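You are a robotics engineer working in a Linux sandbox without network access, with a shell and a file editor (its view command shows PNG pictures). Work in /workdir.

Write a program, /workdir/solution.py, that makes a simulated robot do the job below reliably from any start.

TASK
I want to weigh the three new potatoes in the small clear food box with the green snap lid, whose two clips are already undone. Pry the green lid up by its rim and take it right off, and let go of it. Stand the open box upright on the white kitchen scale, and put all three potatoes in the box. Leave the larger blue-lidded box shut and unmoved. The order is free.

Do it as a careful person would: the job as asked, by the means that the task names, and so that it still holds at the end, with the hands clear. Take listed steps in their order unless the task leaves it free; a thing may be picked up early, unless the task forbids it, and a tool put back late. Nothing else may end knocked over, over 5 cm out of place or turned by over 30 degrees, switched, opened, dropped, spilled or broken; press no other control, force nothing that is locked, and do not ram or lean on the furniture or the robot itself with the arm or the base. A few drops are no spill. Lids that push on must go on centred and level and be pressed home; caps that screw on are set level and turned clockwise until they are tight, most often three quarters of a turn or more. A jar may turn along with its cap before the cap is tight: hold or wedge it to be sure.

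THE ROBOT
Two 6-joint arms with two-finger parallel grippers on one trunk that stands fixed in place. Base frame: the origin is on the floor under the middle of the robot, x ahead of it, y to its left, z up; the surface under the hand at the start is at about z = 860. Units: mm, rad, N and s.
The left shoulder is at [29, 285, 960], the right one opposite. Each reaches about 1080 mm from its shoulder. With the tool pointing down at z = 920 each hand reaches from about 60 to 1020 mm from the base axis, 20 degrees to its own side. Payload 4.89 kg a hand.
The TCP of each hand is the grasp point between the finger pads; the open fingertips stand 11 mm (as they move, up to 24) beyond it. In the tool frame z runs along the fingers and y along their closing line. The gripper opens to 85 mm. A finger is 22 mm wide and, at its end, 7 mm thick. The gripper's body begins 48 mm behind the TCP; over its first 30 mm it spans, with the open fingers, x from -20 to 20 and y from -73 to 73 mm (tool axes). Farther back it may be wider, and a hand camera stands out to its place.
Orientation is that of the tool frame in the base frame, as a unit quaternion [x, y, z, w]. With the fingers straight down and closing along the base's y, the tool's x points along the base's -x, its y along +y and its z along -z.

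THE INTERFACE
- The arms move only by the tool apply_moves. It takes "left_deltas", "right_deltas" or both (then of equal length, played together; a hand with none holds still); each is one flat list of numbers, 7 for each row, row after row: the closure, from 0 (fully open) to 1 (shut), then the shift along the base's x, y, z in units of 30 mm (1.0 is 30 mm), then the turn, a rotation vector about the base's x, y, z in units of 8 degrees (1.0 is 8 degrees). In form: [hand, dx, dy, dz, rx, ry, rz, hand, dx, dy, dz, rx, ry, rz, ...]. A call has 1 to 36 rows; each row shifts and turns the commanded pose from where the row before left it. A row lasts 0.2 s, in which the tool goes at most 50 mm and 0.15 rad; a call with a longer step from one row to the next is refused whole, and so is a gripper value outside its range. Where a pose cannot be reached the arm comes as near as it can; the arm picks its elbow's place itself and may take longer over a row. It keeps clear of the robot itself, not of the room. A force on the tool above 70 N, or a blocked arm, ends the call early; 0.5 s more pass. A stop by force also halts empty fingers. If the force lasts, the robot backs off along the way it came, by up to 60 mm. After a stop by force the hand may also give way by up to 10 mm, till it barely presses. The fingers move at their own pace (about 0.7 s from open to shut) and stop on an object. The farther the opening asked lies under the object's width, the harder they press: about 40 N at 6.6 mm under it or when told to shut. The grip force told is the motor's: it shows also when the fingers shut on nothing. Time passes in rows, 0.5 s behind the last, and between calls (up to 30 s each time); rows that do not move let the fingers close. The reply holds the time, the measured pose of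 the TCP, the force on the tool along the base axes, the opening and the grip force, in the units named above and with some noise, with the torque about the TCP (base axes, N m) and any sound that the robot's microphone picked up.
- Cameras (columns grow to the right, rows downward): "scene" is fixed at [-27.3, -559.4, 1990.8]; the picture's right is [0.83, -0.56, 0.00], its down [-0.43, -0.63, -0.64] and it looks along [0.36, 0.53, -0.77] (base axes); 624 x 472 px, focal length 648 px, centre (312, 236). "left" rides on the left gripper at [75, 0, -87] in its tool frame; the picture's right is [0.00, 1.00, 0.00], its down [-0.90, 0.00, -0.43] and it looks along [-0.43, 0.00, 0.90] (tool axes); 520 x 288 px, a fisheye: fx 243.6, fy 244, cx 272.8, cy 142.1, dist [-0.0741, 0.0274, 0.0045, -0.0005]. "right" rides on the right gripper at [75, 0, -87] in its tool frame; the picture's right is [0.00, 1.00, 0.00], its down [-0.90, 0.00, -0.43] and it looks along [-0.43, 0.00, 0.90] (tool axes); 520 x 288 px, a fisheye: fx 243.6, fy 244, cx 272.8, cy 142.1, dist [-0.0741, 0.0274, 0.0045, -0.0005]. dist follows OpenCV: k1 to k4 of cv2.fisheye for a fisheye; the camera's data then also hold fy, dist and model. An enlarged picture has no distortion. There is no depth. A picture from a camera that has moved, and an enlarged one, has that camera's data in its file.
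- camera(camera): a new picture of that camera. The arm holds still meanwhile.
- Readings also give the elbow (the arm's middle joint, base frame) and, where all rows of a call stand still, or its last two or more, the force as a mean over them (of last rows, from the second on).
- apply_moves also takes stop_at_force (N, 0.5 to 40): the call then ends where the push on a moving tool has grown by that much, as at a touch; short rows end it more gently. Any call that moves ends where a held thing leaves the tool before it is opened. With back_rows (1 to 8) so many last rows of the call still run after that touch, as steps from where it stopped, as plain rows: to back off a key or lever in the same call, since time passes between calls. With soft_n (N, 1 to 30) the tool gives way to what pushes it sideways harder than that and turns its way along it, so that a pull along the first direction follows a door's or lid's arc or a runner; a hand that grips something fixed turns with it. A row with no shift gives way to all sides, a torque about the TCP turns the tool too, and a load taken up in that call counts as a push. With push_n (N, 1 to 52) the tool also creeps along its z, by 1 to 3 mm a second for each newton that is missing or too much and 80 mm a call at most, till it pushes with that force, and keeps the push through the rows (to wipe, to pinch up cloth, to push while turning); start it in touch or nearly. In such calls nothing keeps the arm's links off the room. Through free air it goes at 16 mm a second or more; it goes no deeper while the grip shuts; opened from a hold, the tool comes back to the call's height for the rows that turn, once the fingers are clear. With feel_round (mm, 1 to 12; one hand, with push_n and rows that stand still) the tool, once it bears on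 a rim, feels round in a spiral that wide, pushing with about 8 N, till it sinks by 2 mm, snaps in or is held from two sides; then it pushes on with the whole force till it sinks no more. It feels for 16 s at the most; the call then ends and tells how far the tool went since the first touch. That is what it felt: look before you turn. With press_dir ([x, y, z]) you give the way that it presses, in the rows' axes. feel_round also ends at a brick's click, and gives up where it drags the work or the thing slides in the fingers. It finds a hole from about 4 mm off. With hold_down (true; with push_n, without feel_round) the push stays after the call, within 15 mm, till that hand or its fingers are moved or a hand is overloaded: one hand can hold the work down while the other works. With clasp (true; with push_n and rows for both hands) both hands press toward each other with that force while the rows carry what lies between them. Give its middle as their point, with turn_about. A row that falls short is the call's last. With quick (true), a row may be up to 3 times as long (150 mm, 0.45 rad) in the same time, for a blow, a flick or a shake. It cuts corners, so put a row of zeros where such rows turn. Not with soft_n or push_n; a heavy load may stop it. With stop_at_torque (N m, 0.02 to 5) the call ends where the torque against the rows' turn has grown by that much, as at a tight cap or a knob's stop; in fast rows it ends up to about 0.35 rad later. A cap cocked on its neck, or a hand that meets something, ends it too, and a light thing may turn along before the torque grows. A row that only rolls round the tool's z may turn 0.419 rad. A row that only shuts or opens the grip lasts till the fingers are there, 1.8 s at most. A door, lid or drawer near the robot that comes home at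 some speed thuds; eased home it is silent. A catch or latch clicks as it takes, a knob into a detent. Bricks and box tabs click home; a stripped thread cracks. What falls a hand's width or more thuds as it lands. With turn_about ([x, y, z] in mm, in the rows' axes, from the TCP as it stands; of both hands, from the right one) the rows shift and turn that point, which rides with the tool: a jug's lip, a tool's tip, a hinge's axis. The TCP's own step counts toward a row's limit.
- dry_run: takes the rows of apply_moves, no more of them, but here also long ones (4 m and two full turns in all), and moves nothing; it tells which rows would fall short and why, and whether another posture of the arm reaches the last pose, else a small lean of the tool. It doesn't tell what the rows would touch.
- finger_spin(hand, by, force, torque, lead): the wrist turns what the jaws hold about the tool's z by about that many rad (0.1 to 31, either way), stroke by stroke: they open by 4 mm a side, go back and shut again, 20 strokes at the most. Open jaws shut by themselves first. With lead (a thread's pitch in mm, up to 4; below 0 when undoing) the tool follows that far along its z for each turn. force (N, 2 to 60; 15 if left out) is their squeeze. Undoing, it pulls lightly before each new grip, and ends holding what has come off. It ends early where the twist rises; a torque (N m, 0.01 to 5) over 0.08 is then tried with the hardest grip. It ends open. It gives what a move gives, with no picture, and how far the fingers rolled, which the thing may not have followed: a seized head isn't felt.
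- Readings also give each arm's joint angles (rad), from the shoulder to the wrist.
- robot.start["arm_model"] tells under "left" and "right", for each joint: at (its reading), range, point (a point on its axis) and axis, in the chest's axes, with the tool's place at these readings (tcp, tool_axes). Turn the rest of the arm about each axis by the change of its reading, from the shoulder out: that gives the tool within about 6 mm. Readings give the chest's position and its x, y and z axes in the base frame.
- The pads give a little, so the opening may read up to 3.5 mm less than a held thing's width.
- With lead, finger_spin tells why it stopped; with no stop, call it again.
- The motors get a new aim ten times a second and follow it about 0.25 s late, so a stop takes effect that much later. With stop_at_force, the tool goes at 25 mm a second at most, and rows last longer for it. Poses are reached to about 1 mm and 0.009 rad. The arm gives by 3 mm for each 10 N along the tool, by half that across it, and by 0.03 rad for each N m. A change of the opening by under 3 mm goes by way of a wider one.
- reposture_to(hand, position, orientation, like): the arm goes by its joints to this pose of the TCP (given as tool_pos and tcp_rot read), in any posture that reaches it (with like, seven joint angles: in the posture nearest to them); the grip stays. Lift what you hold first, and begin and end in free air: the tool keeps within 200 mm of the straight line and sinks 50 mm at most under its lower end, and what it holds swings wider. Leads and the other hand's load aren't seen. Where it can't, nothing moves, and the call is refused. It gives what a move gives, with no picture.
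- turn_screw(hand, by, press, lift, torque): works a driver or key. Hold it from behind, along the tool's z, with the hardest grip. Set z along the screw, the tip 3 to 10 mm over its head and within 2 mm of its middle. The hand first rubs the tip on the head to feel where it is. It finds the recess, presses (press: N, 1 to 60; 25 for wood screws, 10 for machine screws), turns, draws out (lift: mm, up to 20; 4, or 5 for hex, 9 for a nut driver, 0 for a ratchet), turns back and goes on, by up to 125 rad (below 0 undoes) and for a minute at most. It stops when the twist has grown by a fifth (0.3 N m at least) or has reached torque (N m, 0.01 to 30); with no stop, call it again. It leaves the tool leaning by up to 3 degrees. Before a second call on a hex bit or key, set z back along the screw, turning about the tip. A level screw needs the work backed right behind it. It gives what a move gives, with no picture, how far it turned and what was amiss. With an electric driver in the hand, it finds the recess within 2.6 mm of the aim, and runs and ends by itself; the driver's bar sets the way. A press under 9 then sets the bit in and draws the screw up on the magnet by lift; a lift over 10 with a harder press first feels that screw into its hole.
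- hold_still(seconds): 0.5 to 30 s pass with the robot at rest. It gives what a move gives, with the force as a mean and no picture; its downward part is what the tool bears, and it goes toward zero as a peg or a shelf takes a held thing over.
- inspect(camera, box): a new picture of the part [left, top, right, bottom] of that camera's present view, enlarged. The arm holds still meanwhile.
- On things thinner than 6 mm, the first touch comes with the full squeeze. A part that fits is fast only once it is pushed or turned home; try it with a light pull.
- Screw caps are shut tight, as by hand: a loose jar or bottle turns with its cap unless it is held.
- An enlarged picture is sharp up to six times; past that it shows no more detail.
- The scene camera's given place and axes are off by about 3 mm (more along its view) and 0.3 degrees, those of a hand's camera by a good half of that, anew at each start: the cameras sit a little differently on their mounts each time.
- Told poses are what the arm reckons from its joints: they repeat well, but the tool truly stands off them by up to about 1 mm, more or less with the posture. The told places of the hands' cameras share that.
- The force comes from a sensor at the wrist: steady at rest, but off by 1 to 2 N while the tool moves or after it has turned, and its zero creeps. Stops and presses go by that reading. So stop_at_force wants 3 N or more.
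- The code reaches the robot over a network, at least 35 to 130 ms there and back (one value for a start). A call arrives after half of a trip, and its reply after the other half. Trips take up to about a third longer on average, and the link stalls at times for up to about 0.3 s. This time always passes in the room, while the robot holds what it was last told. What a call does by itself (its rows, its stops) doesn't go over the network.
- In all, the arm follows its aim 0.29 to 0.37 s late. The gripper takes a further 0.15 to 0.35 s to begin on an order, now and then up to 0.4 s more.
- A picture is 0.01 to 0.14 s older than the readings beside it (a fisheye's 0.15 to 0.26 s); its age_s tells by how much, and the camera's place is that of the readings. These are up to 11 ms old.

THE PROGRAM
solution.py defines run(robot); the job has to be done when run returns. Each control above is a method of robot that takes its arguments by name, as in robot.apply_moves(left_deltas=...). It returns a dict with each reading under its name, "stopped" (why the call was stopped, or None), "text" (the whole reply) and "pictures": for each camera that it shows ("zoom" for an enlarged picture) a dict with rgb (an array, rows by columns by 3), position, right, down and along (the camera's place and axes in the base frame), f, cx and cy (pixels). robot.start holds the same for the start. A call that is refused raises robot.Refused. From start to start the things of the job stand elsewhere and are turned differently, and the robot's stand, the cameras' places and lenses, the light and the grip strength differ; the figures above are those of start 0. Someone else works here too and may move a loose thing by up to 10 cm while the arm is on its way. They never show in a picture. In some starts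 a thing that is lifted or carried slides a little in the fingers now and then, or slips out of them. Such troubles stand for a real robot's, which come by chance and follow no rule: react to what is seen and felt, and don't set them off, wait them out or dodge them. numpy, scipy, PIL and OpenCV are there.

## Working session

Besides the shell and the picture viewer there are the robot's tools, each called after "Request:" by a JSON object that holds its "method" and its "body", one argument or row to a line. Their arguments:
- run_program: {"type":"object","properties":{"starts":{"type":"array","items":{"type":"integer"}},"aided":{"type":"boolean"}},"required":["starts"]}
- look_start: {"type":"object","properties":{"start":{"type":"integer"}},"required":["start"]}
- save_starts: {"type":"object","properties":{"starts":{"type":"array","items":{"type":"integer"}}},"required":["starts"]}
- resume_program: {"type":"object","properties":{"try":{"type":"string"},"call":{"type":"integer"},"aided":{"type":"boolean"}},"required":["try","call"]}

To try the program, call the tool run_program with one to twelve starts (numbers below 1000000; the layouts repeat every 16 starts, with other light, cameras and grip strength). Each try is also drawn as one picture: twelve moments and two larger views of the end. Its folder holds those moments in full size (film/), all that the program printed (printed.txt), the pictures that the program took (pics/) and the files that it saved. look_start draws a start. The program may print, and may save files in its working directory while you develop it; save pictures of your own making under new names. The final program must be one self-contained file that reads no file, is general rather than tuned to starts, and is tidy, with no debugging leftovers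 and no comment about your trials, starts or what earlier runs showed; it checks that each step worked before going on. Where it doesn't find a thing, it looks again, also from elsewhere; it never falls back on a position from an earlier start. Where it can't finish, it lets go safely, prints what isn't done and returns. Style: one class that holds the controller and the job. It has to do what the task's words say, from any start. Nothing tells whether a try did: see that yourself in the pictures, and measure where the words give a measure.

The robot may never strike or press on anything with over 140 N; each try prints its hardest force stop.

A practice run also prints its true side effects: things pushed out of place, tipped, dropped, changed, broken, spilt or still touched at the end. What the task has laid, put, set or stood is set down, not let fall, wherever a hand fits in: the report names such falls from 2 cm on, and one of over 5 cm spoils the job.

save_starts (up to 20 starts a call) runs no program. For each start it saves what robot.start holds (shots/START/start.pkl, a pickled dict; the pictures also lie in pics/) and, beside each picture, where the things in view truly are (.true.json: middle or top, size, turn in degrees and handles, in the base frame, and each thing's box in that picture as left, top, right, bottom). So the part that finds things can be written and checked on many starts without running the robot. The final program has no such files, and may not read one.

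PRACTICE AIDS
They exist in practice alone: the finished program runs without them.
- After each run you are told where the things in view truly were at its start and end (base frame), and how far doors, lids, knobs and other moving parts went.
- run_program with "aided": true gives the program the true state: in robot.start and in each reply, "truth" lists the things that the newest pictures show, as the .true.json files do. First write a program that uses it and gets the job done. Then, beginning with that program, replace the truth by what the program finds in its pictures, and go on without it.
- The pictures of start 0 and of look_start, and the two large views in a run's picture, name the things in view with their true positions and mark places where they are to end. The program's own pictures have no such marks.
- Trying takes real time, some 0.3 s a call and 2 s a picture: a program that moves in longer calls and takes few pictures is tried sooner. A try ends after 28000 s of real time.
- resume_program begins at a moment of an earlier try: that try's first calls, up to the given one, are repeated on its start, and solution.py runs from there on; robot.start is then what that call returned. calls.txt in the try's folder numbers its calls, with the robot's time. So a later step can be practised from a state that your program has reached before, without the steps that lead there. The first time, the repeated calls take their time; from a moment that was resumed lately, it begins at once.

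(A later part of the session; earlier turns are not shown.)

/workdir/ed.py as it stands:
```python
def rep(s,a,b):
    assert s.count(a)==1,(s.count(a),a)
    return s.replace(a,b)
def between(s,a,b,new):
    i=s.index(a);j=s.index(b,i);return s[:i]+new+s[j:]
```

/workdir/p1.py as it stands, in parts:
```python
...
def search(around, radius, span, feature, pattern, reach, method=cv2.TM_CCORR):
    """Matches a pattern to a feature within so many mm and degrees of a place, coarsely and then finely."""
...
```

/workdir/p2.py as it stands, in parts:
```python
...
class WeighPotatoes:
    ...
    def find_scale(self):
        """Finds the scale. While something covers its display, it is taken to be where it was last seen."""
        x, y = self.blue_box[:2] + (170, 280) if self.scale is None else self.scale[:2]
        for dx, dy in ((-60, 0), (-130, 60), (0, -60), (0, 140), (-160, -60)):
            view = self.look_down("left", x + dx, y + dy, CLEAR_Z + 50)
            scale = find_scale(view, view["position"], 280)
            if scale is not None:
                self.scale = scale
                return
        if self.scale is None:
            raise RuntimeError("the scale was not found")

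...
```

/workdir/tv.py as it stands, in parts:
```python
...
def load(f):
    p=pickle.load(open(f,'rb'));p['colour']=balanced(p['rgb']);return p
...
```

```bash
cd /workdir; cat > t9.py <<'E'
import glob,re,json,numpy as np,collections
lay=collections.defaultdict(list)
for f in glob.glob('shots/*/pics/*.true.json')+glob.glob('shots/*/*.true.json'):
    s=int(re.search(r'shots/(\d+)',f).group(1))%16
    d=json.load(open(f));d=d if isinstance(d,list) else d.get('things',d)
    for t in d:
        if 'potato' in str(t.get('name')): lay[s].append(t.get('middle',t.get('position'))[:2])
for f in sorted(glob.glob('runs/0[2-4]*/log.txt')):
    s=int(re.search(r'start(\d+)',f).group(1))
    out=[]
    for l in open(f):
        m=re.search(r'take_up mv l ([-\d.]+),([-\d.]+),([-\d.]+) .* w ([\d.]+)',l)
        if m and float(m.group(4))>25:
            p=np.array([float(m.group(1)),float(m.group(2))]);out.append(round(np.linalg.norm(np.array(lay[s%16])-p,axis=1).min()))
    if out: print(f[5:-8],out,end='; ')
E
python3 t9.py
```

```text
Traceback (most recent call last):
  File "/workdir/t9.py", line 7, in <module>
    if 'potato' in str(t.get('name')): lay[s].append(t.get('middle',t.get('position'))[:2])
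                                                     ~~~~~~~~~~~~~~~~~~~~~~~~~~~~~~~~~^^^^
TypeError: 'NoneType' object is not subscriptable
```

```bash
cd /workdir; f=$(ls shots/1/pics/*.true.json shots/1/*.true.json 2>/dev/null| head -1); python3 -c "
import json;d=json.load(open('$f'));d=d if isinstance(d,list) else d.get('things',d);print([t for t in d if 'potato' in t['name']][:2])"
```

```text
[{'name': 'new potato', 'centre': [252.0, -100.0, 877.0], 'size': [51.0, 40.0, 33.0], 'yaw': -18.0, 'tilt': 0, 'foot_top_z': [860.0, 893.0], 'box': [188, -1, 212, 25]}, {'name': 'new potato', 'centre': [294.0, 227.0, 877.0], 'size': [51.0, 40.0, 34.0], 'yaw': 71.0, 'tilt': 0, 'foot_top_z': [860.0, 894.0], 'box': [346, 21, 371, 44]}]
```

```bash
cd /workdir; sed -i "s/t.get('middle',t.get('position'))/t['centre']/" t9.py; python3 t9.py
```

```text
024_start16 [3, 2, 3]; 025_start17 [4, 3, 1, 7]; 025_start18 [1, 2, 2]; 025_start19 [2, 3, 2]; 025_start20 [2, 3, 3]; 025_start21 [1, 1, 3]; 025_start22 [4, 3, 2]; 025_start23 [1, 3, 3]; 025_start29 [4, 2, 1]; 025_start30 [3, 1, 3]; 027_start200010 [4, 2, 4]; 027_start24 [1, 2, 4]; 027_start300011 [0, 1, 1]; 027_start400012 [3, 2, 2]; 027_start500015 [2, 1, 4]; 027_start600001 [3, 3, 1]; 027_start700008 [2, 1, 2]; 033_start100009 [4, 5, 1]; 033_start24 [1, 2, 2]; 033_start34 [5, 5, 2]; 033_start35 [4, 1, 4]; 033_start36 [2, 2, 4]; 033_start37 [1, 1, 2]; 033_start38 [1, 2, 2]; 033_start39 [3, 2, 2]; 038_start34 [3, 3, 1]; 038_start40 [1, 1, 2]; 038_start41 [3, 0, 1]; 038_start42 [4, 2, 4]; 038_start43 [2, 2, 2]; 038_start49 [2, 4, 4]; 039_start44 [1, 2]; 039_start46 [1, 1, 41, 3]; 039_start47 [5, 3, 30, 3]; 042_start44 [4, 1, 11, 45]; 042_start46 [1, 1, 23, 1]; 043_start48 [1, 2, 2]; 043_start57 [1, 5, 4]; 043_start58 [2, 0, 3]; 043_start59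 [1, 2, 0]; 043_start60 [2, 2, 0]; 043_start61 [1, 2, 2]; 043_start62 [1, 0, 1]; 043_start63 [1, 2, 2]; 
```

```bash
cd /workdir; cat > e16.py <<'E'
from ed import *
s=open('p2.py').read()
s=rep(s,"((-60, 0), (-130, 60), (0, -60), (0, 140), (-160, -60))","((-60, 0), (-130, 60), (-50, -90), (-50, 140), (-160, -60))")
open('p2.py','w').write(s)
E
python3 e16.py; cat p1.py p2.py > solution.py; python3 -m pyflakes solution.py 2>&1 | head; awk 'length>120' solution.py; wc -l solution.py; grep -n 'open(\|pickle\|print(' solution.py
python3 - <<'E'
import re
s=open('/workdir/solution.py').read()
for n in set(re.findall(r'def (\w+)',s))|set(re.findall(r'^([A-Z_]+) =',s,re.M)):
    if len(re.findall(r'\b'+n+r'\b',s))<2: print('unused',n)
E
```

```text
python3.13: No module named pyflakes
966 solution.py
949:                    print("Done: the lid is off, and the box stands on the scale with the three potatoes in it.")
952:                print("Setback:", trouble)
957:                    print("Setback while clearing the hands:", further)
962:        print("Not done:", "; ".join(name for name, done in steps.items() if not done) or "the last check")
unused __init__
```

Request:
{"method": "run_program", "body": {
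  "starts": [81601,142402,233603,318404,427205,516806,609607,724808,836809,951210,77611,188812]
}}

```text
start 81601: the program ran to its end; ended at 271 s after 133 calls; force stops 0; side effects: none; picture: runs/044_start81601/film.png
truly, at the start (base frame, mm): food box middle [411.0, -178.0, 954.0], turned 173.0 degrees; kitchen scale pan top [588.0, 45.0, 878.0], turned -90.0 degrees; new potato middle [252.0, -100.0, 877.0], turned -18.0 degrees; new potato middle [294.0, 227.0, 877.0], turned 71.0 degrees; new potato middle [292.0, -3.0, 876.0], turned -159.0 degrees; green-lidded food box clip middle [508.0, -190.0, 989.0], turned to 99.9 degrees (shut 0.0, open 100.0); lid middle [411.0, -178.0, 983.0], turned 173.0 degrees; measuring jug middle [535.0, -395.0, 932.0], turned -90.0 degrees; green-lidded food box clip middle [313.0, -166.0, 989.0], turned to 100.0 degrees (shut 0.0, open 100.0); lid middle [402.0, -200.0, 919.0], turned 180.0 degrees; sandwich box clip middle [497.0, -200.0, 912.0], turned to 0.0 degrees (shut 0.0, open 100.0); kitchen scale tare button middle [484.0, -10.0, 879.0], slid to -0.0 (shut 0.0, open 2.0); toaster lever middle [711.0, -230.0, 986.0], slid to -0.0 (shut 0.0, open 76.0); toaster browning dial middle [601.0, -260.0, 898.0], turned to 100.0 degrees (shut 0.0, open 250.0); sandwich box middle [402.0, -200.0, 890.0], turned 180.0 degrees; kitchen scale middle [570.0, 45.0, 869.0], turned -90.0 degrees
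truly, at the end (base frame, mm): food box middle [592.0, 43.0, 908.0], turned 180.0 degrees; kitchen scale pan top [588.0, 45.0, 878.0], turned -90.0 degrees; new potato middle [594.0, 42.0, 899.0], turned -84.0 degrees; food box top [592.0, 43.0, 882.0], turned 180.0 degrees; new potato middle [546.0, 43.0, 899.0], turned -83.0 degrees; new potato middle [637.0, 40.0, 898.0], turned 80.0 degrees; lid middle [342.0, 80.0, 868.0], turned 136.0 degrees; green-lidded food box clip middle [272.0, 148.0, 874.0], turned to 99.1 degrees (shut 0.0, open 100.0); green-lidded food box clip middle [413.0, 11.0, 874.0], turned to 99.6 degrees (shut 0.0, open 100.0); kitchen scale tare button middle [484.0, -10.0, 879.0], slid to -0.0 (shut 0.0, open 2.0); sandwich box clip middle [307.0, -199.0, 912.0], turned to 0.0 degrees (shut 0.0, open 100.0); lid middle [402.0, -200.0, 919.0], turned 180.0 degrees; measuring jug middle [535.0, -395.0, 932.0], turned -90.0 degrees; sandwich box middle [402.0, -200.0, 890.0], turned 180.0 degrees; small plate middle [547.0, -600.0, 876.0], turned -160.0 degrees; small plate middle [548.0, -600.0, 870.0], turned 180.0 degrees
truly, parts that move: green-lidded food box clip turns from 0 (shut) to 100 (open) degrees: 99.9 at the start, 99.9 to 99.9 on the way, 99.9 at the end; green-lidded food box clip turns from 0 (shut) to 100 (open) degrees: 100 at the start, 100 to 100 on the way, 100 at the end; sandwich box clip turns from 0 (shut) to 100 (open) degrees: 0 at the start, 0 to 0 on the way, 0 at the end; kitchen scale tare button slides from 0 (shut) to 2 (open) mm: -0 at the start, -0 to -0 on the way, -0 at the end; toaster lever slides from 0 (shut) to 76 (open) mm: -0 at the start, -0 to -0 on the way, -0 at the end; toaster browning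 dial turns from 0 (shut) to 250 (open) degrees: 100 at the start, 100 to 100 on the way, 100 at the end; sandwich box clip turns from 0 (shut) to 100 (open) degrees: 0 at the start, 0 to 0 on the way, 0 at the end; sandwich box clip turns from 0 (shut) to 100 (open) degrees: 0 at the start, 0 to 0 on the way, 0 at the end
Done: the lid is off, and the box stands on the scale with the three potatoes in it.

start 142402: the program ran to its end; ended at 256 s after 134 calls; force stops 0; side effects: none; picture: runs/044_start142402/film.png
truly, at the start (base frame, mm): food box middle [450.0, -200.0, 954.0], turned 180.0 degrees; kitchen scale pan top [638.0, 45.0, 878.0], turned -90.0 degrees; new potato middle [275.0, 83.0, 877.0], turned -151.0 degrees; new potato middle [274.0, 226.0, 877.0], turned -45.0 degrees; new potato middle [430.0, 156.0, 876.0], turned -151.0 degrees; lid middle [450.0, -200.0, 983.0], turned 180.0 degrees; green-lidded food box clip middle [352.0, -200.0, 989.0], turned to 100.0 degrees (shut 0.0, open 100.0); green-lidded food box clip middle [548.0, -200.0, 989.0], turned to 100.0 degrees (shut 0.0, open 100.0); lid middle [450.0, -200.0, 919.0], turned 180.0 degrees; sandwich box clip middle [355.0, -200.0, 912.0], turned to 0.0 degrees (shut 0.0, open 100.0); sandwich box clip middle [545.0, -200.0, 912.0], turned to 0.0 degrees (shut 0.0, open 100.0); sandwich box middle [450.0, -200.0, 890.0], turned 180.0 degrees; measuring jug middle [585.0, -395.0, 932.0], turned -90.0 degrees; toaster browning dial middle [651.0, -260.0, 898.0], turned to 100.0 degrees (shut 0.0, open 250.0); toaster lever middle [761.0, -230.0, 986.0], slid to -0.0 (shut 0.0, open 76.0); kitchen scale tare button middle [534.0, -10.0, 879.0],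 slid to -0.0 (shut 0.0, open 2.0)
truly, at the end (base frame, mm): food box middle [643.0, 47.0, 908.0], turned -179.0 degrees; kitchen scale pan top [638.0, 45.0, 878.0], turned -90.0 degrees; new potato middle [601.0, 44.0, 899.0], turned 115.0 degrees; food box top [643.0, 47.0, 882.0], turned -179.0 degrees; new potato middle [649.0, 51.0, 899.0], turned -83.0 degrees; new potato middle [688.0, 49.0, 898.0], turned 87.0 degrees; kitchen scale tare button middle [534.0, -10.0, 879.0], slid to -0.0 (shut 0.0, open 2.0); sandwich box clip middle [355.0, -200.0, 912.0], turned to 0.0 degrees (shut 0.0, open 100.0); lid middle [450.0, -200.0, 919.0], turned 180.0 degrees; green-lidded food box clip middle [486.0, 248.0, 874.0], turned to 99.6 degrees (shut 0.0, open 100.0); measuring jug middle [585.0, -395.0, 932.0], turned -90.0 degrees; lid middle [402.0, 297.0, 868.0], turned 150.0 degrees; sandwich box middle [450.0, -200.0, 890.0], turned 180.0 degrees; kitchen scale middle [620.0, 45.0, 869.0], turned -90.0 degrees; sandwich box clip middle [545.0, -200.0, 912.0], turned to 0.0 degrees (shut 0.0, open 100.0); small plate middle [597.0, -600.0, 876.0], turned -160.0 degrees
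truly, parts that move: green-lidded food box clip turns from 0 (shut) to 100 (open) degrees: 100 at the start, 99.9 to 100 on the way, 99.9 at the end; green-lidded food box clip turns from 0 (shut) to 100 (open) degrees: 100 at the start, 99.9 to 100 on the way, 99.9 at the end; sandwich box clip turns from 0 (shut) to 100 (open) degrees: 0 at the start, 0 to 0 on the way, 0 at the end; sandwich box clip turns from 0 (shut) to 100 (open) degrees: 0 at the start, 0 to 0 on the way, 0 at the end; toaster browning dial turns from 0 (shut) to 250 (open) degrees: 100 at the start, 100 to 100 on the way, 100 at the end; toaster lever slides from 0 (shut) to 76 (open) mm: -0 at the start, -0 to -0 on the way, -0 at the end; kitchen scale tare button slides from 0 (shut) to 2 (open) mm: -0 at the start, -0 to -0 on the way, -0 at the end; tea drawer slides from 0 (shut) to 420 (open) mm: 0 at the start, 0 to 0 on the way, 0 at the end
Done: the lid is off, and the box stands on the scale with the three potatoes in it.

start 233603: the program ran to its end; ended at 261 s after 132 calls; force stops 0; side effects: none; picture: runs/044_start233603/film.png
truly, at the start (base frame, mm): food box middle [500.0, -100.0, 954.0], turned 180.0 degrees; kitchen scale pan top [688.0, 145.0, 878.0], turned -90.0 degrees; new potato middle [348.0, -73.0, 877.0], turned 26.0 degrees; new potato middle [463.0, 189.0, 877.0], turned 57.0 degrees; new potato middle [410.0, 300.0, 876.0], turned -163.0 degrees; green-lidded food box clip middle [402.0, -100.0, 989.0], turned to 100.0 degrees (shut 0.0, open 100.0); lid middle [500.0, -100.0, 983.0], turned 180.0 degrees; sandwich box clip middle [405.0, -100.0, 912.0], turned to 0.0 degrees (shut 0.0, open 100.0); green-lidded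 food box clip middle [598.0, -100.0, 989.0], turned to 100.0 degrees (shut 0.0, open 100.0); lid middle [500.0, -100.0, 919.0], turned 180.0 degrees; sandwich box middle [500.0, -100.0, 890.0], turned 180.0 degrees; sandwich box clip middle [595.0, -100.0, 912.0], turned to 0.0 degrees (shut 0.0, open 100.0); kitchen scale tare button middle [584.0, 90.0, 879.0], slid to -0.0 (shut 0.0, open 2.0); kitchen scale middle [670.0, 145.0, 869.0], turned -90.0 degrees
truly, at the end (base frame, mm): food box middle [684.0, 144.0, 908.0], turned -180.0 degrees; kitchen scale pan top [688.0, 145.0, 878.0], turned -90.0 degrees; new potato middle [689.0, 146.0, 899.0], turned -81.0 degrees; food box top [684.0, 144.0, 882.0], turned -180.0 degrees; new potato middle [731.0, 143.0, 899.0], turned -79.0 degrees; new potato middle [639.0, 142.0, 898.0], turned 78.0 degrees; kitchen scale tare button middle [584.0, 90.0, 879.0], slid to -0.0 (shut 0.0, open 2.0); sandwich box clip middle [405.0, -100.0, 912.0], turned to 0.0 degrees (shut 0.0, open 100.0); lid middle [500.0, -100.0, 919.0], turned 180.0 degrees; green-lidded food box clip middle [534.0, 363.0, 874.0], turned to 99.5 degrees (shut 0.0, open 100.0); sandwich box middle [500.0, -100.0, 890.0], turned 180.0 degrees; kitchen scale middle [670.0, 145.0, 869.0], turned -90.0 degrees; lid middle [449.0, 412.0, 868.0], turned 150.0 degrees; sandwich box clip middle [595.0, -100.0, 912.0], turned to 0.0 degrees (shut 0.0, open 100.0); green-lidded food box clip middle [364.0, 461.0, 874.0], turned to 99.5 degrees (shut 0.0, open 100.0)
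truly, parts that move: green-lidded food box clip turns from 0 (shut) to 100 (open) degrees: 100 at the start, 99.9 to 100 on the way, 99.9 at the end; sandwich box clip turns from 0 (shut) to 100 (open) degrees: 0 at the start, 0 to 0 on the way, 0 at the end; green-lidded food box clip turns from 0 (shut) to 100 (open) degrees: 100 at the start, 99.9 to 100 on the way, 99.9 at the end; sandwich box clip turns from 0 (shut) to 100 (open) degrees: 0 at the start, 0 to 0 on the way, 0 at the end; kitchen scale tare button slides from 0 (shut) to 2 (open) mm: -0 at the start, -0 to -0 on the way, -0 at the end; toaster browning dial turns from 0 (shut) to 250 (open) degrees: 100 at the start, 100 to 100 on the way, 100 at the end; toaster lever slides from 0 (shut) to 76 (open) mm: -0 at the start, -0 to -0 on the way, -0 at the end; tea drawer slides from 0 (shut) to 420 (open) mm: 0 at the start, 0 to 0 on the way, 0 at the end
Done: the lid is off, and the box stands on the scale with the three potatoes in it.

start 318404: the program ran to its end; ended at 266 s after 132 calls; force stops 0; side effects: none; picture: runs/044_start318404/film.png
truly, at the start (base frame, mm): food box middle [500.0, -100.0, 954.0], turned -180.0 degrees; kitchen scale pan top [688.0, 145.0, 878.0], turned -90.0 degrees; new potato middle [358.0, -68.0, 877.0], turned -123.0 degrees; new potato middle [436.0, 256.0, 877.0], turned 95.0 degrees; new potato middle [332.0, 252.0, 876.0], turned -145.0 degrees; green-lidded food box clip middle [402.0, -100.0, 989.0], turned to 100.0 degrees (shut 0.0, open 100.0); lid middle [500.0, -100.0, 983.0], turned -180.0 degrees; green-lidded food box clip middle [598.0, -100.0, 989.0], turned to 100.0 degrees (shut 0.0, open 100.0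); lid middle [500.0, -100.0, 919.0], turned -180.0 degrees; sandwich box clip middle [405.0, -100.0, 912.0], turned to 0.0 degrees (shut 0.0, open 100.0); sandwich box clip middle [595.0, -100.0, 912.0], turned to 0.0 degrees (shut 0.0, open 100.0); sandwich box middle [500.0, -100.0, 890.0], turned -180.0 degrees; measuring jug middle [635.0, -295.0, 932.0], turned -90.0 degrees; toaster browning dial middle [702.0, -160.0, 898.0], turned to 100.0 degrees (shut 0.0, open 250.0); toaster lever middle [811.0, -130.0, 986.0], slid to -0.0 (shut 0.0, open 76.0)
truly, at the end (base frame, mm): food box middle [692.0, 144.0, 908.0], turned -179.0 degrees; kitchen scale pan top [688.0, 145.0, 878.0], turned -90.0 degrees; new potato middle [695.0, 145.0, 899.0], turned 130.0 degrees; food box top [692.0, 144.0, 882.0], turned -179.0 degrees; new potato middle [735.0, 146.0, 899.0], turned -79.0 degrees; new potato middle [649.0, 146.0, 898.0], turned 84.0 degrees; kitchen scale tare button middle [584.0, 90.0, 879.0], slid to -0.0 (shut 0.0, open 2.0); sandwich box clip middle [405.0, -100.0, 912.0], turned to 0.0 degrees (shut 0.0, open 100.0); lid middle [500.0, -100.0, 919.0], turned 180.0 degrees; green-lidded food box clip middle [531.0, 344.0, 874.0], turned to 99.5 degrees (shut 0.0, open 100.0); lid middle [447.0, 393.0, 868.0], turned 150.0 degrees; sandwich box middle [500.0, -100.0, 890.0], turned 180.0 degrees; kitchen scale middle [670.0, 145.0, 869.0], turned -90.0 degrees; sandwich box clip middle [595.0, -100.0, 912.0], turned to 0.0 degrees (shut 0.0, open 100.0); green-lidded food box clip middle [362.0, 443.0, 874.0], turned to 99.5 degrees (shut 0.0, open 100.0)
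truly, parts that move: green-lidded food box clip turns from 0 (shut) to 100 (open) degrees: 100 at the start, 99.9 to 100 on the way, 99.9 at the end; green-lidded food box clip turns from 0 (shut) to 100 (open) degrees: 100 at the start, 99.9 to 100 on the way, 99.9 at the end; sandwich box clip turns from 0 (shut) to 100 (open) degrees: 0 at the start, 0 to 0 on the way, 0 at the end; sandwich box clip turns from 0 (shut) to 100 (open) degrees: 0 at the start, 0 to 0 on the way, 0 at the end; toaster browning dial turns from 0 (shut) to 250 (open) degrees: 100 at the start, 100 to 100 on the way, 100 at the end; toaster lever slides from 0 (shut) to 76 (open) mm: -0 at the start, -0 to -0 on the way, -0 at the end; kitchen scale tare button slides from 0 (shut) to 2 (open) mm: -0 at the start, -0 to -0 on the way, -0 at the end; tea drawer slides from 0 (shut) to 420 (open) mm: 0 at the start, 0 to 0 on the way, 0 at the end
Done: the lid is off, and the box stands on the scale with the three potatoes in it.

start 427205: the program ran to its end; ended at 267 s after 132 calls; force stops 0; side effects: none; picture: runs/044_start427205/film.png
truly, at the start (base frame, mm): food box middle [400.0, -150.0, 954.0], turned 180.0 degrees; kitchen scale pan top [588.0, 95.0, 878.0], turned -90.0 degrees; new potato middle [408.0, 250.0, 877.0], turned 40.0 degrees; new potato middle [313.0, 269.0, 877.0], turned -134.0 degrees; new potato middle [299.0, 131.0, 876.0], turned -158.0 degrees; green-lidded food box clip middle [498.0, -150.0, 989.0], turned to 100.0 degrees (shut 0.0, open 100.0); lid middle [400.0, -150.0, 983.0], turned 180.0 degrees; toaster lever middle [711.0, -180.0, 986.0], slid to -0.0 (shut 0.0, open 76.0); measuring jug middle [535.0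, -345.0, 932.0], turned -90.0 degrees; sandwich box clip middle [495.0, -150.0, 912.0], turned to 0.0 degrees (shut 0.0, open 100.0); green-lidded food box clip middle [302.0, -150.0, 989.0], turned to 100.0 degrees (shut 0.0, open 100.0); lid middle [400.0, -150.0, 919.0], turned 180.0 degrees; toaster browning dial middle [601.0, -210.0, 898.0], turned to 100.0 degrees (shut 0.0, open 250.0); toaster middle [742.0, -180.0, 955.0], turned -90.0 degrees; sandwich box middle [400.0, -150.0, 890.0], turned 180.0 degrees; kitchen scale tare button middle [484.0, 40.0, 879.0], slid to -0.0 (shut 0.0, open 2.0)
truly, at the end (base frame, mm): food box middle [595.0, 93.0, 908.0], turned -178.0 degrees; kitchen scale pan top [588.0, 95.0, 878.0], turned -90.0 degrees; new potato middle [642.0, 99.0, 899.0], turned -74.0 degrees; food box top [595.0, 93.0, 882.0], turned -178.0 degrees; new potato middle [594.0, 91.0, 899.0], turned 104.0 degrees; new potato middle [543.0, 92.0, 898.0], turned 83.0 degrees; green-lidded food box clip middle [240.0, 63.0, 874.0], turned to 99.6 degrees (shut 0.0, open 100.0); lid middle [325.0, 15.0, 868.0], turned 150.0 degrees; green-lidded food box clip middle [410.0, -34.0, 874.0], turned to 99.6 degrees (shut 0.0, open 100.0); kitchen scale tare button middle [484.0, 40.0, 879.0], slid to -0.0 (shut 0.0, open 2.0); sandwich box clip middle [305.0, -150.0, 912.0], turned to 0.0 degrees (shut 0.0, open 100.0); lid middle [400.0, -150.0, 919.0], turned 180.0 degrees; measuring jug middle [535.0, -345.0, 932.0], turned -90.0 degrees; small plate middle [547.0, -550.0, 876.0], turned -160.0 degrees; sandwich box middle [400.0, -150.0, 890.0], turned 180.0 degrees; small plate middle [548.0, -550.0, 870.0], turned 180.0 degrees
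truly, parts that move: green-lidded food box clip turns from 0 (shut) to 100 (open) degrees: 100 at the start, 100 to 100 on the way, 100 at the end; toaster lever slides from 0 (shut) to 76 (open) mm: -0 at the start, -0 to -0 on the way, -0 at the end; sandwich box clip turns from 0 (shut) to 100 (open) degrees: 0 at the start, 0 to 0 on the way, 0 at the end; green-lidded food box clip turns from 0 (shut) to 100 (open) degrees: 100 at the start, 100 to 100 on the way, 100 at the end; toaster browning dial turns from 0 (shut) to 250 (open) degrees: 100 at the start, 100 to 100 on the way, 100 at the end; kitchen scale tare button slides from 0 (shut) to 2 (open) mm: -0 at the start, -0 to -0 on the way, -0 at the end; sandwich box clip turns from 0 (shut) to 100 (open) degrees: 0 at the start, 0 to 0 on the way, 0 at the end; sandwich box clip turns from 0 (shut) to 100 (open) degrees: 0 at the start, 0 to 0 on the way, 0 at the end
Done: the lid is off, and the box stands on the scale with the three potatoes in it.

start 516806: the program ran to its end; ended at 258 s after 132 calls; force stops 0; side effects: none; picture: runs/044_start516806/film.png
truly, at the start (base frame, mm): food box middle [500.0, -150.0, 954.0], turned 180.0 degrees; kitchen scale pan top [688.0, 95.0, 878.0], turned -90.0 degrees; new potato middle [489.0, 161.0, 877.0], turned -24.0 degrees; food box top [500.0, -150.0, 928.0], turned 180.0 degrees; new potato middle [433.0, 377.0, 877.0], turned 67.0 degrees; new potato middle [329.0, 121.0, 876.0], turned -34.0 degrees; green-lidded food box clip middle [402.0, -150.0, 989.0], turned to 100.0 degrees (shut 0.0, open 100.0); lid middle [500.0, -150.0, 983.0], turned 180.0 degrees; green-lidded food box clip middle [598.0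, -150.0, 989.0], turned to 100.0 degrees (shut 0.0, open 100.0); lid middle [500.0, -150.0, 919.0], turned 180.0 degrees; sandwich box clip middle [405.0, -150.0, 912.0], turned to 0.0 degrees (shut 0.0, open 100.0); slice of bread middle [680.0, 316.0, 873.0]; sandwich box middle [500.0, -150.0, 890.0], turned 180.0 degrees; bread plate middle [680.0, 315.0, 870.0], turned 180.0 degrees; kitchen scale tare button middle [584.0, 40.0, 879.0], slid to -0.0 (shut 0.0, open 2.0); measuring jug middle [635.0, -345.0, 932.0], turned -90.0 degrees
truly, at the end (base frame, mm): food box middle [691.0, 95.0, 908.0], turned -179.0 degrees; kitchen scale pan top [688.0, 95.0, 878.0], turned -90.0 degrees; new potato middle [738.0, 102.0, 899.0], turned -71.0 degrees; food box top [691.0, 95.0, 882.0], turned -179.0 degrees; new potato middle [693.0, 99.0, 899.0], turned -80.0 degrees; new potato middle [645.0, 93.0, 898.0], turned -93.0 degrees; green-lidded food box clip middle [408.0, 149.0, 874.0], turned to 99.6 degrees (shut 0.0, open 100.0); lid middle [382.0, 244.0, 868.0], turned 105.0 degrees; kitchen scale tare button middle [584.0, 40.0, 879.0], slid to -0.0 (shut 0.0, open 2.0); sandwich box clip middle [405.0, -150.0, 912.0], turned to 0.0 degrees (shut 0.0, open 100.0); lid middle [500.0, -150.0, 919.0], turned 180.0 degrees; green-lidded food box clip middle [357.0, 339.0, 874.0], turned to 99.6 degrees (shut 0.0, open 100.0); sandwich box middle [500.0, -150.0, 890.0], turned 180.0 degrees; kitchen scale middle [670.0, 95.0, 869.0], turned -90.0 degrees; sandwich box clip middle [595.0, -150.0, 912.0], turned to 0.0 degrees (shut 0.0, open 100.0); measuring jug middle [635.0, -345.0, 932.0], turned -90.0 degrees
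truly, parts that move: green-lidded food box clip turns from 0 (shut) to 100 (open) degrees: 100 at the start, 100 to 100 on the way, 100 at the end; green-lidded food box clip turns from 0 (shut) to 100 (open) degrees: 100 at the start, 99.9 to 100 on the way, 99.9 at the end; sandwich box clip turns from 0 (shut) to 100 (open) degrees: 0 at the start, 0 to 0 on the way, 0 at the end; kitchen scale tare button slides from 0 (shut) to 2 (open) mm: -0 at the start, -0 to -0 on the way, -0 at the end; toaster cancel button slides from 0 (shut) to 2 (open) mm: -0 at the start, -0 to -0 on the way, -0 at the end; toaster browning dial turns from 0 (shut) to 250 (open) degrees: 100 at the start, 100 to 100 on the way, 100 at the end; sandwich box clip turns from 0 (shut) to 100 (open) degrees: 0 at the start, 0 to 0 on the way, 0 at the end; sandwich box clip turns from 0 (shut) to 100 (open) degrees: 0 at the start, 0 to 0 on the way, 0 at the end
Done: the lid is off, and the box stands on the scale with the three potatoes in it.

start 609607: the program ran to its end; ended at 268 s after 134 calls; force stops 0; side effects: none; picture: runs/044_start609607/film.png
truly, at the start (base frame, mm): food box middle [500.0, -100.0, 954.0], turned 180.0 degrees; kitchen scale pan top [688.0, 145.0, 878.0], turned -90.0 degrees; new potato middle [423.0, 162.0, 877.0], turned 37.0 degrees; new potato middle [510.0, 322.0, 877.0], turned -172.0 degrees; new potato middle [324.0, 200.0, 876.0], turned -15.0 degrees; lid middle [500.0, -100.0, 983.0], turned 180.0 degrees; green-lidded food box clip middle [598.0, -100.0, 989.0], turned to 100.0 degrees (shut 0.0, open 100.0); green-lidded food box clip middle [402.0, -100.0, 989.0], turned to 100.0 degrees (shut 0.0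, open 100.0); lid middle [500.0, -100.0, 919.0], turned 180.0 degrees; measuring jug middle [635.0, -295.0, 932.0], turned -90.0 degrees; sandwich box clip middle [595.0, -100.0, 912.0], turned to 0.0 degrees (shut 0.0, open 100.0); sandwich box clip middle [405.0, -100.0, 912.0], turned to 0.0 degrees (shut 0.0, open 100.0); sandwich box middle [500.0, -100.0, 890.0], turned 180.0 degrees; toaster browning dial middle [701.0, -160.0, 898.0], turned to 100.0 degrees (shut 0.0, open 250.0); toaster lever middle [811.0, -130.0, 986.0], slid to -0.0 (shut 0.0, open 76.0); mug middle [810.0, -275.0, 907.0], turned 0.0 degrees
truly, at the end (base frame, mm): food box middle [688.0, 145.0, 908.0], turned 180.0 degrees; kitchen scale pan top [688.0, 145.0, 878.0], turned -90.0 degrees; new potato middle [644.0, 144.0, 899.0], turned -81.0 degrees; food box top [688.0, 145.0, 882.0], turned 180.0 degrees; new potato middle [730.0, 144.0, 899.0], turned 98.0 degrees; new potato middle [685.0, 137.0, 898.0], turned -99.0 degrees; green-lidded food box clip middle [401.0, 302.0, 874.0], turned to 99.5 degrees (shut 0.0, open 100.0); kitchen scale tare button middle [584.0, 90.0, 879.0], slid to -0.0 (shut 0.0, open 2.0); sandwich box clip middle [405.0, -100.0, 912.0], turned to 0.0 degrees (shut 0.0, open 100.0); lid middle [500.0, -100.0, 919.0], turned 180.0 degrees; lid middle [375.0, 397.0, 868.0], turned 105.0 degrees; sandwich box middle [500.0, -100.0, 890.0], turned 180.0 degrees; kitchen scale middle [670.0, 145.0, 869.0], turned -90.0 degrees; sandwich box clip middle [595.0, -100.0, 912.0], turned to 0.0 degrees (shut 0.0, open 100.0)
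truly, parts that move: green-lidded food box clip turns from 0 (shut) to 100 (open) degrees: 100 at the start, 100 to 100 on the way, 100 at the end; green-lidded food box clip turns from 0 (shut) to 100 (open) degrees: 100 at the start, 100 to 100 on the way, 100 at the end; sandwich box clip turns from 0 (shut) to 100 (open) degrees: 0 at the start, 0 to 0 on the way, 0 at the end; sandwich box clip turns from 0 (shut) to 100 (open) degrees: 0 at the start, 0 to 0 on the way, 0 at the end; toaster browning dial turns from 0 (shut) to 250 (open) degrees: 100 at the start, 100 to 100 on the way, 100 at the end; toaster lever slides from 0 (shut) to 76 (open) mm: -0 at the start, -0 to -0 on the way, -0 at the end; kitchen scale tare button slides from 0 (shut) to 2 (open) mm: -0 at the start, -0 to -0 on the way, -0 at the end; tea drawer slides from 0 (shut) to 420 (open) mm: 0 at the start, 0 to 0 on the way, 0 at the end
Done: the lid is off, and the box stands on the scale with the three potatoes in it.

start 724808: the program ran to its end; ended at 261 s after 132 calls; force stops 0; side effects: none; picture: runs/044_start724808/film.png
truly, at the start (base frame, mm): food box middle [400.0, -100.0, 954.0], turned -180.0 degrees; kitchen scale pan top [588.0, 145.0, 878.0], turned -90.0 degrees; new potato middle [242.0, -27.0, 877.0], turned 144.0 degrees; new potato middle [236.0, 165.0, 877.0], turned -40.0 degrees; new potato middle [383.0, 230.0, 876.0], turned -103.0 degrees; green-lidded food box clip middle [498.0, -100.0, 989.0], turned to 100.0 degrees (shut 0.0, open 100.0); lid middle [400.0, -100.0, 983.0], turned -180.0 degrees; green-lidded food box clip middle [302.0, -100.0, 989.0], turned to 100.0 degrees (shut 0.0, open 100.0);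 lid middle [400.0, -100.0, 919.0], turned -180.0 degrees; measuring jug middle [535.0, -295.0, 932.0], turned -90.0 degrees; sandwich box middle [400.0, -100.0, 890.0], turned -180.0 degrees; sandwich box clip middle [305.0, -100.0, 912.0], turned to 0.0 degrees (shut 0.0, open 100.0); toaster lever middle [711.0, -130.0, 986.0], slid to -0.0 (shut 0.0, open 76.0); toaster browning dial middle [602.0, -160.0, 898.0], turned to 100.0 degrees (shut 0.0, open 250.0); toaster cancel button middle [605.0, -100.0, 898.0], slid to -0.0 (shut 0.0, open 2.0); kitchen scale tare button middle [484.0, 90.0, 879.0], slid to -0.0 (shut 0.0, open 2.0)
truly, at the end (base frame, mm): food box middle [593.0, 147.0, 908.0], turned -180.0 degrees; kitchen scale pan top [588.0, 145.0, 878.0], turned -90.0 degrees; new potato middle [588.0, 150.0, 899.0], turned 97.0 degrees; food box top [593.0, 147.0, 882.0], turned -180.0 degrees; new potato middle [548.0, 148.0, 899.0], turned -83.0 degrees; new potato middle [635.0, 149.0, 898.0], turned 85.0 degrees; kitchen scale tare button middle [484.0, 90.0, 879.0], slid to -0.0 (shut 0.0, open 2.0); sandwich box clip middle [305.0, -100.0, 912.0], turned to 0.0 degrees (shut 0.0, open 100.0); lid middle [400.0, -100.0, 919.0], turned 180.0 degrees; green-lidded food box clip middle [459.0, 295.0, 874.0], turned to 99.5 degrees (shut 0.0, open 100.0); lid middle [390.0, 364.0, 868.0], turned 135.0 degrees; small plate middle [547.0, -500.0, 876.0], turned -160.0 degrees; sandwich box middle [400.0, -100.0, 890.0], turned 180.0 degrees; small plate middle [548.0, -500.0, 870.0], turned 180.0 degrees; kitchen scale middle [570.0, 145.0, 869.0], turned -90.0 degrees; sandwich box clip middle [495.0, -100.0, 912.0], turned to 0.0 degrees (shut 0.0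, open 100.0)
truly, parts that move: green-lidded food box clip turns from 0 (shut) to 100 (open) degrees: 100 at the start, 100 to 100 on the way, 100 at the end; green-lidded food box clip turns from 0 (shut) to 100 (open) degrees: 100 at the start, 100 to 100 on the way, 100 at the end; sandwich box clip turns from 0 (shut) to 100 (open) degrees: 0 at the start, 0 to 0 on the way, 0 at the end; toaster lever slides from 0 (shut) to 76 (open) mm: -0 at the start, -0 to -0 on the way, -0 at the end; toaster browning dial turns from 0 (shut) to 250 (open) degrees: 100 at the start, 100 to 100 on the way, 100 at the end; toaster cancel button slides from 0 (shut) to 2 (open) mm: -0 at the start, -0 to -0 on the way, -0 at the end; kitchen scale tare button slides from 0 (shut) to 2 (open) mm: -0 at the start, -0 to -0 on the way, -0 at the end; sandwich box clip turns from 0 (shut) to 100 (open) degrees: 0 at the start, 0 to 0 on the way, 0 at the end
Done: the lid is off, and the box stands on the scale with the three potatoes in it.

start 836809: the program ran to its end; ended at 258 s after 132 calls; force stops 0; side effects: none; picture: runs/044_start836809/film.png
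truly, at the start (base frame, mm): food box middle [500.0, -200.0, 954.0], turned 180.0 degrees; kitchen scale pan top [688.0, 45.0, 878.0], turned -90.0 degrees; new potato middle [472.0, -64.0, 877.0], turned 135.0 degrees; food box top [500.0, -200.0, 928.0], turned 180.0 degrees; new potato middle [401.0, 296.0, 877.0], turned -163.0 degrees; new potato middle [343.0, 198.0, 876.0], turned -5.0 degrees; lid middle [500.0, -200.0, 983.0], turned 180.0 degrees; green-lidded food box clip middle [402.0, -200.0, 989.0], turned to 100.0 degrees (shut 0.0, open 100.0); green-lidded food box clip middle [598.0, -200.0, 989.0], turned to 100.0 degrees (shut 0.0, open 100.0); lid middle [500.0, -200.0, 919.0], turned 180.0 degrees; sandwich box clip middle [405.0, -200.0, 912.0], turned to 0.0 degrees (shut 0.0, open 100.0); sandwich box clip middle [595.0, -200.0, 912.0], turned to 0.0 degrees (shut 0.0, open 100.0); sandwich box middle [500.0, -200.0, 890.0], turned 180.0 degrees; measuring jug middle [635.0, -395.0, 932.0], turned -90.0 degrees; toaster browning dial middle [701.0, -260.0, 898.0], turned to 100.0 degrees (shut 0.0, open 250.0); toaster lever middle [811.0, -230.0, 986.0], slid to -0.0 (shut 0.0, open 76.0)
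truly, at the end (base frame, mm): food box middle [693.0, 42.0, 908.0], turned 180.0 degrees; kitchen scale pan top [688.0, 45.0, 878.0], turned -90.0 degrees; new potato middle [740.0, 44.0, 899.0], turned 104.0 degrees; food box top [693.0, 42.0, 882.0], turned 180.0 degrees; new potato middle [694.0, 38.0, 899.0], turned 107.0 degrees; new potato middle [646.0, 42.0, 898.0], turned -93.0 degrees; lid middle [428.0, 67.0, 868.0], turned 150.0 degrees; green-lidded food box clip middle [344.0, 116.0, 874.0], turned to 99.5 degrees (shut 0.0, open 100.0); green-lidded food box clip middle [513.0, 17.0, 874.0], turned to 99.5 degrees (shut 0.0, open 100.0); kitchen scale tare button middle [584.0, -10.0, 879.0], slid to -0.0 (shut 0.0, open 2.0); sandwich box clip middle [405.0, -200.0, 912.0], turned to 0.0 degrees (shut 0.0, open 100.0); lid middle [500.0, -200.0, 919.0], turned 180.0 degrees; sandwich box middle [500.0, -200.0, 890.0], turned 180.0 degrees; kitchen scale middle [670.0, 45.0, 869.0], turned -90.0 degrees; sandwich box clip middle [595.0, -200.0, 912.0], turned to 0.0 degrees (shut 0.0, open 100.0); measuring jug middle [635.0, -395.0, 932.0], turned -90.0 degrees
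truly, parts that move: green-lidded food box clip turns from 0 (shut) to 100 (open) degrees: 100 at the start, 100 to 100 on the way, 100 at the end; green-lidded food box clip turns from 0 (shut) to 100 (open) degrees: 100 at the start, 100 to 100 on the way, 100 at the end; sandwich box clip turns from 0 (shut) to 100 (open) degrees: 0 at the start, 0 to 0 on the way, 0 at the end; sandwich box clip turns from 0 (shut) to 100 (open) degrees: 0 at the start, 0 to 0 on the way, 0 at the end; toaster browning dial turns from 0 (shut) to 250 (open) degrees: 100 at the start, 100 to 100 on the way, 100 at the end; toaster lever slides from 0 (shut) to 76 (open) mm: -0 at the start, -0 to -0 on the way, -0 at the end; kitchen scale tare button slides from 0 (shut) to 2 (open) mm: -0 at the start, -0 to -0 on the way, -0 at the end; tea drawer slides from 0 (shut) to 420 (open) mm: 0 at the start, 0 to 0 on the way, 0 at the end
Done: the lid is off, and the box stands on the scale with the three potatoes in it.

start 951210: the program ran to its end; ended at 266 s after 132 calls; force stops 0; side effects: none; picture: runs/044_start951210/film.png
truly, at the start (base frame, mm): food box middle [500.0, -150.0, 954.0], turned -180.0 degrees; kitchen scale pan top [688.0, 95.0, 878.0], turned -90.0 degrees; new potato middle [362.0, -73.0, 877.0], turned -168.0 degrees; new potato middle [393.0, 218.0, 877.0], turned -146.0 degrees; new potato middle [509.0, 74.0, 876.0], turned -83.0 degrees; green-lidded food box clip middle [402.0, -150.0, 989.0], turned to 100.0 degrees (shut 0.0, open 100.0); lid middle [500.0, -150.0, 983.0], turned -180.0 degrees; sandwich box clip middle [405.0, -150.0, 912.0], turned to 0.0 degrees (shut 0.0, open 100.0); green-lidded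 food box clip middle [598.0, -150.0, 989.0], turned to 100.0 degrees (shut 0.0, open 100.0); lid middle [500.0, -150.0, 919.0], turned -180.0 degrees; kitchen scale tare button middle [584.0, 40.0, 879.0], slid to -0.0 (shut 0.0, open 2.0); sandwich box middle [500.0, -150.0, 890.0], turned -180.0 degrees; sandwich box clip middle [595.0, -150.0, 912.0], turned to 0.0 degrees (shut 0.0, open 100.0)
truly, at the end (base frame, mm): food box middle [687.0, 95.0, 908.0], turned -180.0 degrees; kitchen scale pan top [688.0, 95.0, 878.0], turned -90.0 degrees; new potato middle [685.0, 94.0, 899.0], turned 97.0 degrees; food box top [687.0, 95.0, 882.0], turned -180.0 degrees; new potato middle [641.0, 95.0, 899.0], turned 99.0 degrees; new potato middle [736.0, 95.0, 898.0], turned -99.0 degrees; kitchen scale tare button middle [584.0, 40.0, 879.0], slid to -0.0 (shut 0.0, open 2.0); sandwich box clip middle [405.0, -150.0, 912.0], turned to 0.0 degrees (shut 0.0, open 100.0); lid middle [500.0, -150.0, 919.0], turned 180.0 degrees; green-lidded food box clip middle [541.0, 266.0, 874.0], turned to 99.6 degrees (shut 0.0, open 100.0); lid middle [456.0, 315.0, 868.0], turned 150.0 degrees; sandwich box middle [500.0, -150.0, 890.0], turned 180.0 degrees; green-lidded food box clip middle [372.0, 363.0, 874.0], turned to 99.6 degrees (shut 0.0, open 100.0); kitchen scale middle [670.0, 95.0, 869.0], turned -90.0 degrees; sandwich box clip middle [595.0, -150.0, 912.0], turned to 0.0 degrees (shut 0.0, open 100.0); measuring jug middle [635.0, -345.0, 932.0], turned -90.0 degrees
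truly, parts that move: green-lidded food box clip turns from 0 (shut) to 100 (open) degrees: 100 at the start, 100 to 100 on the way, 100 at the end; sandwich box clip turns from 0 (shut) to 100 (open) degrees: 0 at the start, 0 to 0 on the way, 0 at the end; green-lidded food box clip turns from 0 (shut) to 100 (open) degrees: 100 at the start, 100 to 100 on the way, 100 at the end; kitchen scale tare button slides from 0 (shut) to 2 (open) mm: -0 at the start, -0 to -0 on the way, -0 at the end; sandwich box clip turns from 0 (shut) to 100 (open) degrees: 0 at the start, 0 to 0 on the way, 0 at the end; toaster browning dial turns from 0 (shut) to 250 (open) degrees: 100 at the start, 100 to 100 on the way, 100 at the end; toaster lever slides from 0 (shut) to 76 (open) mm: -0 at the start, -0 to -0 on the way, -0 at the end; tea drawer slides from 0 (shut) to 420 (open) mm: 0 at the start, 0 to 0 on the way, 0 at the end
Done: the lid is off, and the box stands on the scale with the three potatoes in it.

start 77611: the program ran to its end; ended at 282 s after 132 calls; force stops 0; side effects: none; picture: runs/044_start77611/film.png
truly, at the start (base frame, mm): food box middle [400.0, -150.0, 954.0], turned -180.0 degrees; kitchen scale pan top [588.0, 95.0, 878.0], turned -90.0 degrees; new potato middle [389.0, 175.0, 877.0], turned -30.0 degrees; new potato middle [283.0, 346.0, 877.0], turned 65.0 degrees; new potato middle [301.0, 47.0, 876.0], turned -21.0 degrees; green-lidded food box clip middle [302.0, -150.0, 989.0], turned to 100.0 degrees (shut 0.0, open 100.0); lid middle [400.0, -150.0, 983.0], turned -180.0 degrees; green-lidded food box clip middle [498.0, -150.0, 989.0], turned to 100.0 degrees (shut 0.0, open 100.0); lid middle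 [400.0, -150.0, 919.0], turned -180.0 degrees; kitchen scale tare button middle [484.0, 40.0, 879.0], slid to -0.0 (shut 0.0, open 2.0); sandwich box clip middle [305.0, -150.0, 912.0], turned to 0.0 degrees (shut 0.0, open 100.0); kitchen scale middle [570.0, 95.0, 869.0], turned -90.0 degrees; sandwich box clip middle [495.0, -150.0, 912.0], turned to 0.0 degrees (shut 0.0, open 100.0); slice of bread middle [580.0, 316.0, 873.0]; sandwich box middle [400.0, -150.0, 890.0], turned -180.0 degrees; bread plate middle [580.0, 315.0, 870.0], turned 180.0 degrees
truly, at the end (base frame, mm): food box middle [588.0, 96.0, 908.0], turned -179.0 degrees; kitchen scale pan top [588.0, 95.0, 878.0], turned -90.0 degrees; new potato middle [631.0, 96.0, 899.0], turned -141.0 degrees; food box top [588.0, 96.0, 882.0], turned -179.0 degrees; new potato middle [589.0, 103.0, 899.0], turned -97.0 degrees; new potato middle [545.0, 94.0, 898.0], turned -148.0 degrees; green-lidded food box clip middle [362.0, 88.0, 874.0], turned to 99.5 degrees (shut 0.0, open 100.0); lid middle [293.0, 158.0, 868.0], turned 134.0 degrees; green-lidded food box clip middle [225.0, 228.0, 874.0], turned to 99.5 degrees (shut 0.0, open 100.0); kitchen scale tare button middle [484.0, 40.0, 879.0], slid to -0.0 (shut 0.0, open 2.0); sandwich box clip middle [305.0, -150.0, 912.0], turned to 0.0 degrees (shut 0.0, open 100.0); lid middle [400.0, -150.0, 919.0], turned 180.0 degrees; measuring jug middle [535.0, -345.0, 932.0], turned -90.0 degrees; small plate middle [547.0, -550.0, 876.0], turned -160.0 degrees; sandwich box middle [400.0, -150.0, 890.0], turned 180.0 degrees; small plate middle [548.0, -550.0, 870.0], turned 180.0 degrees
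truly, parts that move: green-lidded food box clip turns from 0 (shut) to 100 (open) degrees: 100 at the start, 99.9 to 100 on the way, 99.9 at the end; green-lidded food box clip turns from 0 (shut) to 100 (open) degrees: 100 at the start, 99.9 to 100 on the way, 99.9 at the end; kitchen scale tare button slides from 0 (shut) to 2 (open) mm: -0 at the start, -0 to -0 on the way, -0 at the end; sandwich box clip turns from 0 (shut) to 100 (open) degrees: 0 at the start, 0 to 0 on the way, 0 at the end; sandwich box clip turns from 0 (shut) to 100 (open) degrees: 0 at the start, 0 to 0 on the way, 0 at the end; toaster browning dial turns from 0 (shut) to 250 (open) degrees: 100 at the start, 100 to 100 on the way, 100 at the end; toaster lever slides from 0 (shut) to 76 (open) mm: -0 at the start, -0 to -0 on the way, -0 at the end; tea drawer slides from 0 (shut) to 420 (open) mm: 0 at the start, 0 to 0 on the way, 0 at the end
Done: the lid is off, and the box stands on the scale with the three potatoes in it.

start 188812: the program ran to its end; ended at 268 s after 140 calls; force stops 0; side effects: none; picture: runs/044_start188812/film.png
truly, at the start (base frame, mm): food box middle [500.0, -150.0, 954.0], turned -180.0 degrees; kitchen scale pan top [688.0, 95.0, 878.0], turned -90.0 degrees; new potato middle [481.0, 28.0, 877.0], turned 97.0 degrees; food box top [500.0, -150.0, 928.0], turned -180.0 degrees; new potato middle [343.0, -78.0, 877.0], turned 127.0 degrees; new potato middle [478.0, 276.0, 876.0], turned -55.0 degrees; green-lidded food box clip middle [402.0, -150.0, 989.0], turned to 100.0 degrees (shut 0.0, open 100.0); lid middle [500.0, -150.0, 983.0], turned -180.0 degrees; sandwich box clip middle [405.0, -150.0, 912.0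], turned to 0.0 degrees (shut 0.0, open 100.0); kitchen scale tare button middle [584.0, 40.0, 879.0], slid to -0.0 (shut 0.0, open 2.0); green-lidded food box clip middle [598.0, -150.0, 989.0], turned to 100.0 degrees (shut 0.0, open 100.0); lid middle [500.0, -150.0, 919.0], turned -180.0 degrees; kitchen scale middle [670.0, 95.0, 869.0], turned -90.0 degrees
truly, at the end (base frame, mm): food box middle [689.0, 92.0, 908.0], turned -180.0 degrees; kitchen scale pan top [688.0, 95.0, 878.0], turned -90.0 degrees; new potato middle [736.0, 98.0, 899.0], turned -72.0 degrees; food box top [689.0, 92.0, 882.0], turned -180.0 degrees; new potato middle [686.0, 93.0, 899.0], turned 95.0 degrees; new potato middle [642.0, 89.0, 898.0], turned -95.0 degrees; kitchen scale tare button middle [584.0, 40.0, 879.0], slid to -0.0 (shut 0.0, open 2.0); green-lidded food box clip middle [384.0, 294.0, 874.0], turned to 99.6 degrees (shut 0.0, open 100.0); sandwich box clip middle [405.0, -150.0, 912.0], turned to 0.0 degrees (shut 0.0, open 100.0); lid middle [500.0, -150.0, 919.0], turned 180.0 degrees; sandwich box middle [500.0, -150.0, 890.0], turned 180.0 degrees; kitchen scale middle [670.0, 95.0, 869.0], turned -90.0 degrees; sandwich box clip middle [595.0, -150.0, 912.0], turned to 0.0 degrees (shut 0.0, open 100.0); lid middle [384.0, 392.0, 868.0], turned 90.0 degrees; measuring jug middle [635.0, -345.0, 932.0], turned -90.0 degrees
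truly, parts that move: green-lidded food box clip turns from 0 (shut) to 100 (open) degrees: 100 at the start, 99.9 to 100 on the way, 99.9 at the end; sandwich box clip turns from 0 (shut) to 100 (open) degrees: 0 at the start, 0 to 0 on the way, 0 at the end; kitchen scale tare button slides from 0 (shut) to 2 (open) mm: -0 at the start, -0 to -0 on the way, -0 at the end; green-lidded food box clip turns from 0 (shut) to 100 (open) degrees: 100 at the start, 99.9 to 100 on the way, 99.9 at the end; sandwich box clip turns from 0 (shut) to 100 (open) degrees: 0 at the start, 0 to 0 on the way, 0 at the end; sandwich box clip turns from 0 (shut) to 100 (open) degrees: 0 at the start, 0 to 0 on the way, 0 at the end; toaster browning dial turns from 0 (shut) to 250 (open) degrees: 100 at the start, 100 to 100 on the way, 100 at the end; tea drawer slides from 0 (shut) to 420 (open) mm: 0 at the start, 0 to 0 on the way, 0 at the end
Done: the lid is off, and the box stands on the scale with the three potatoes in it.
```

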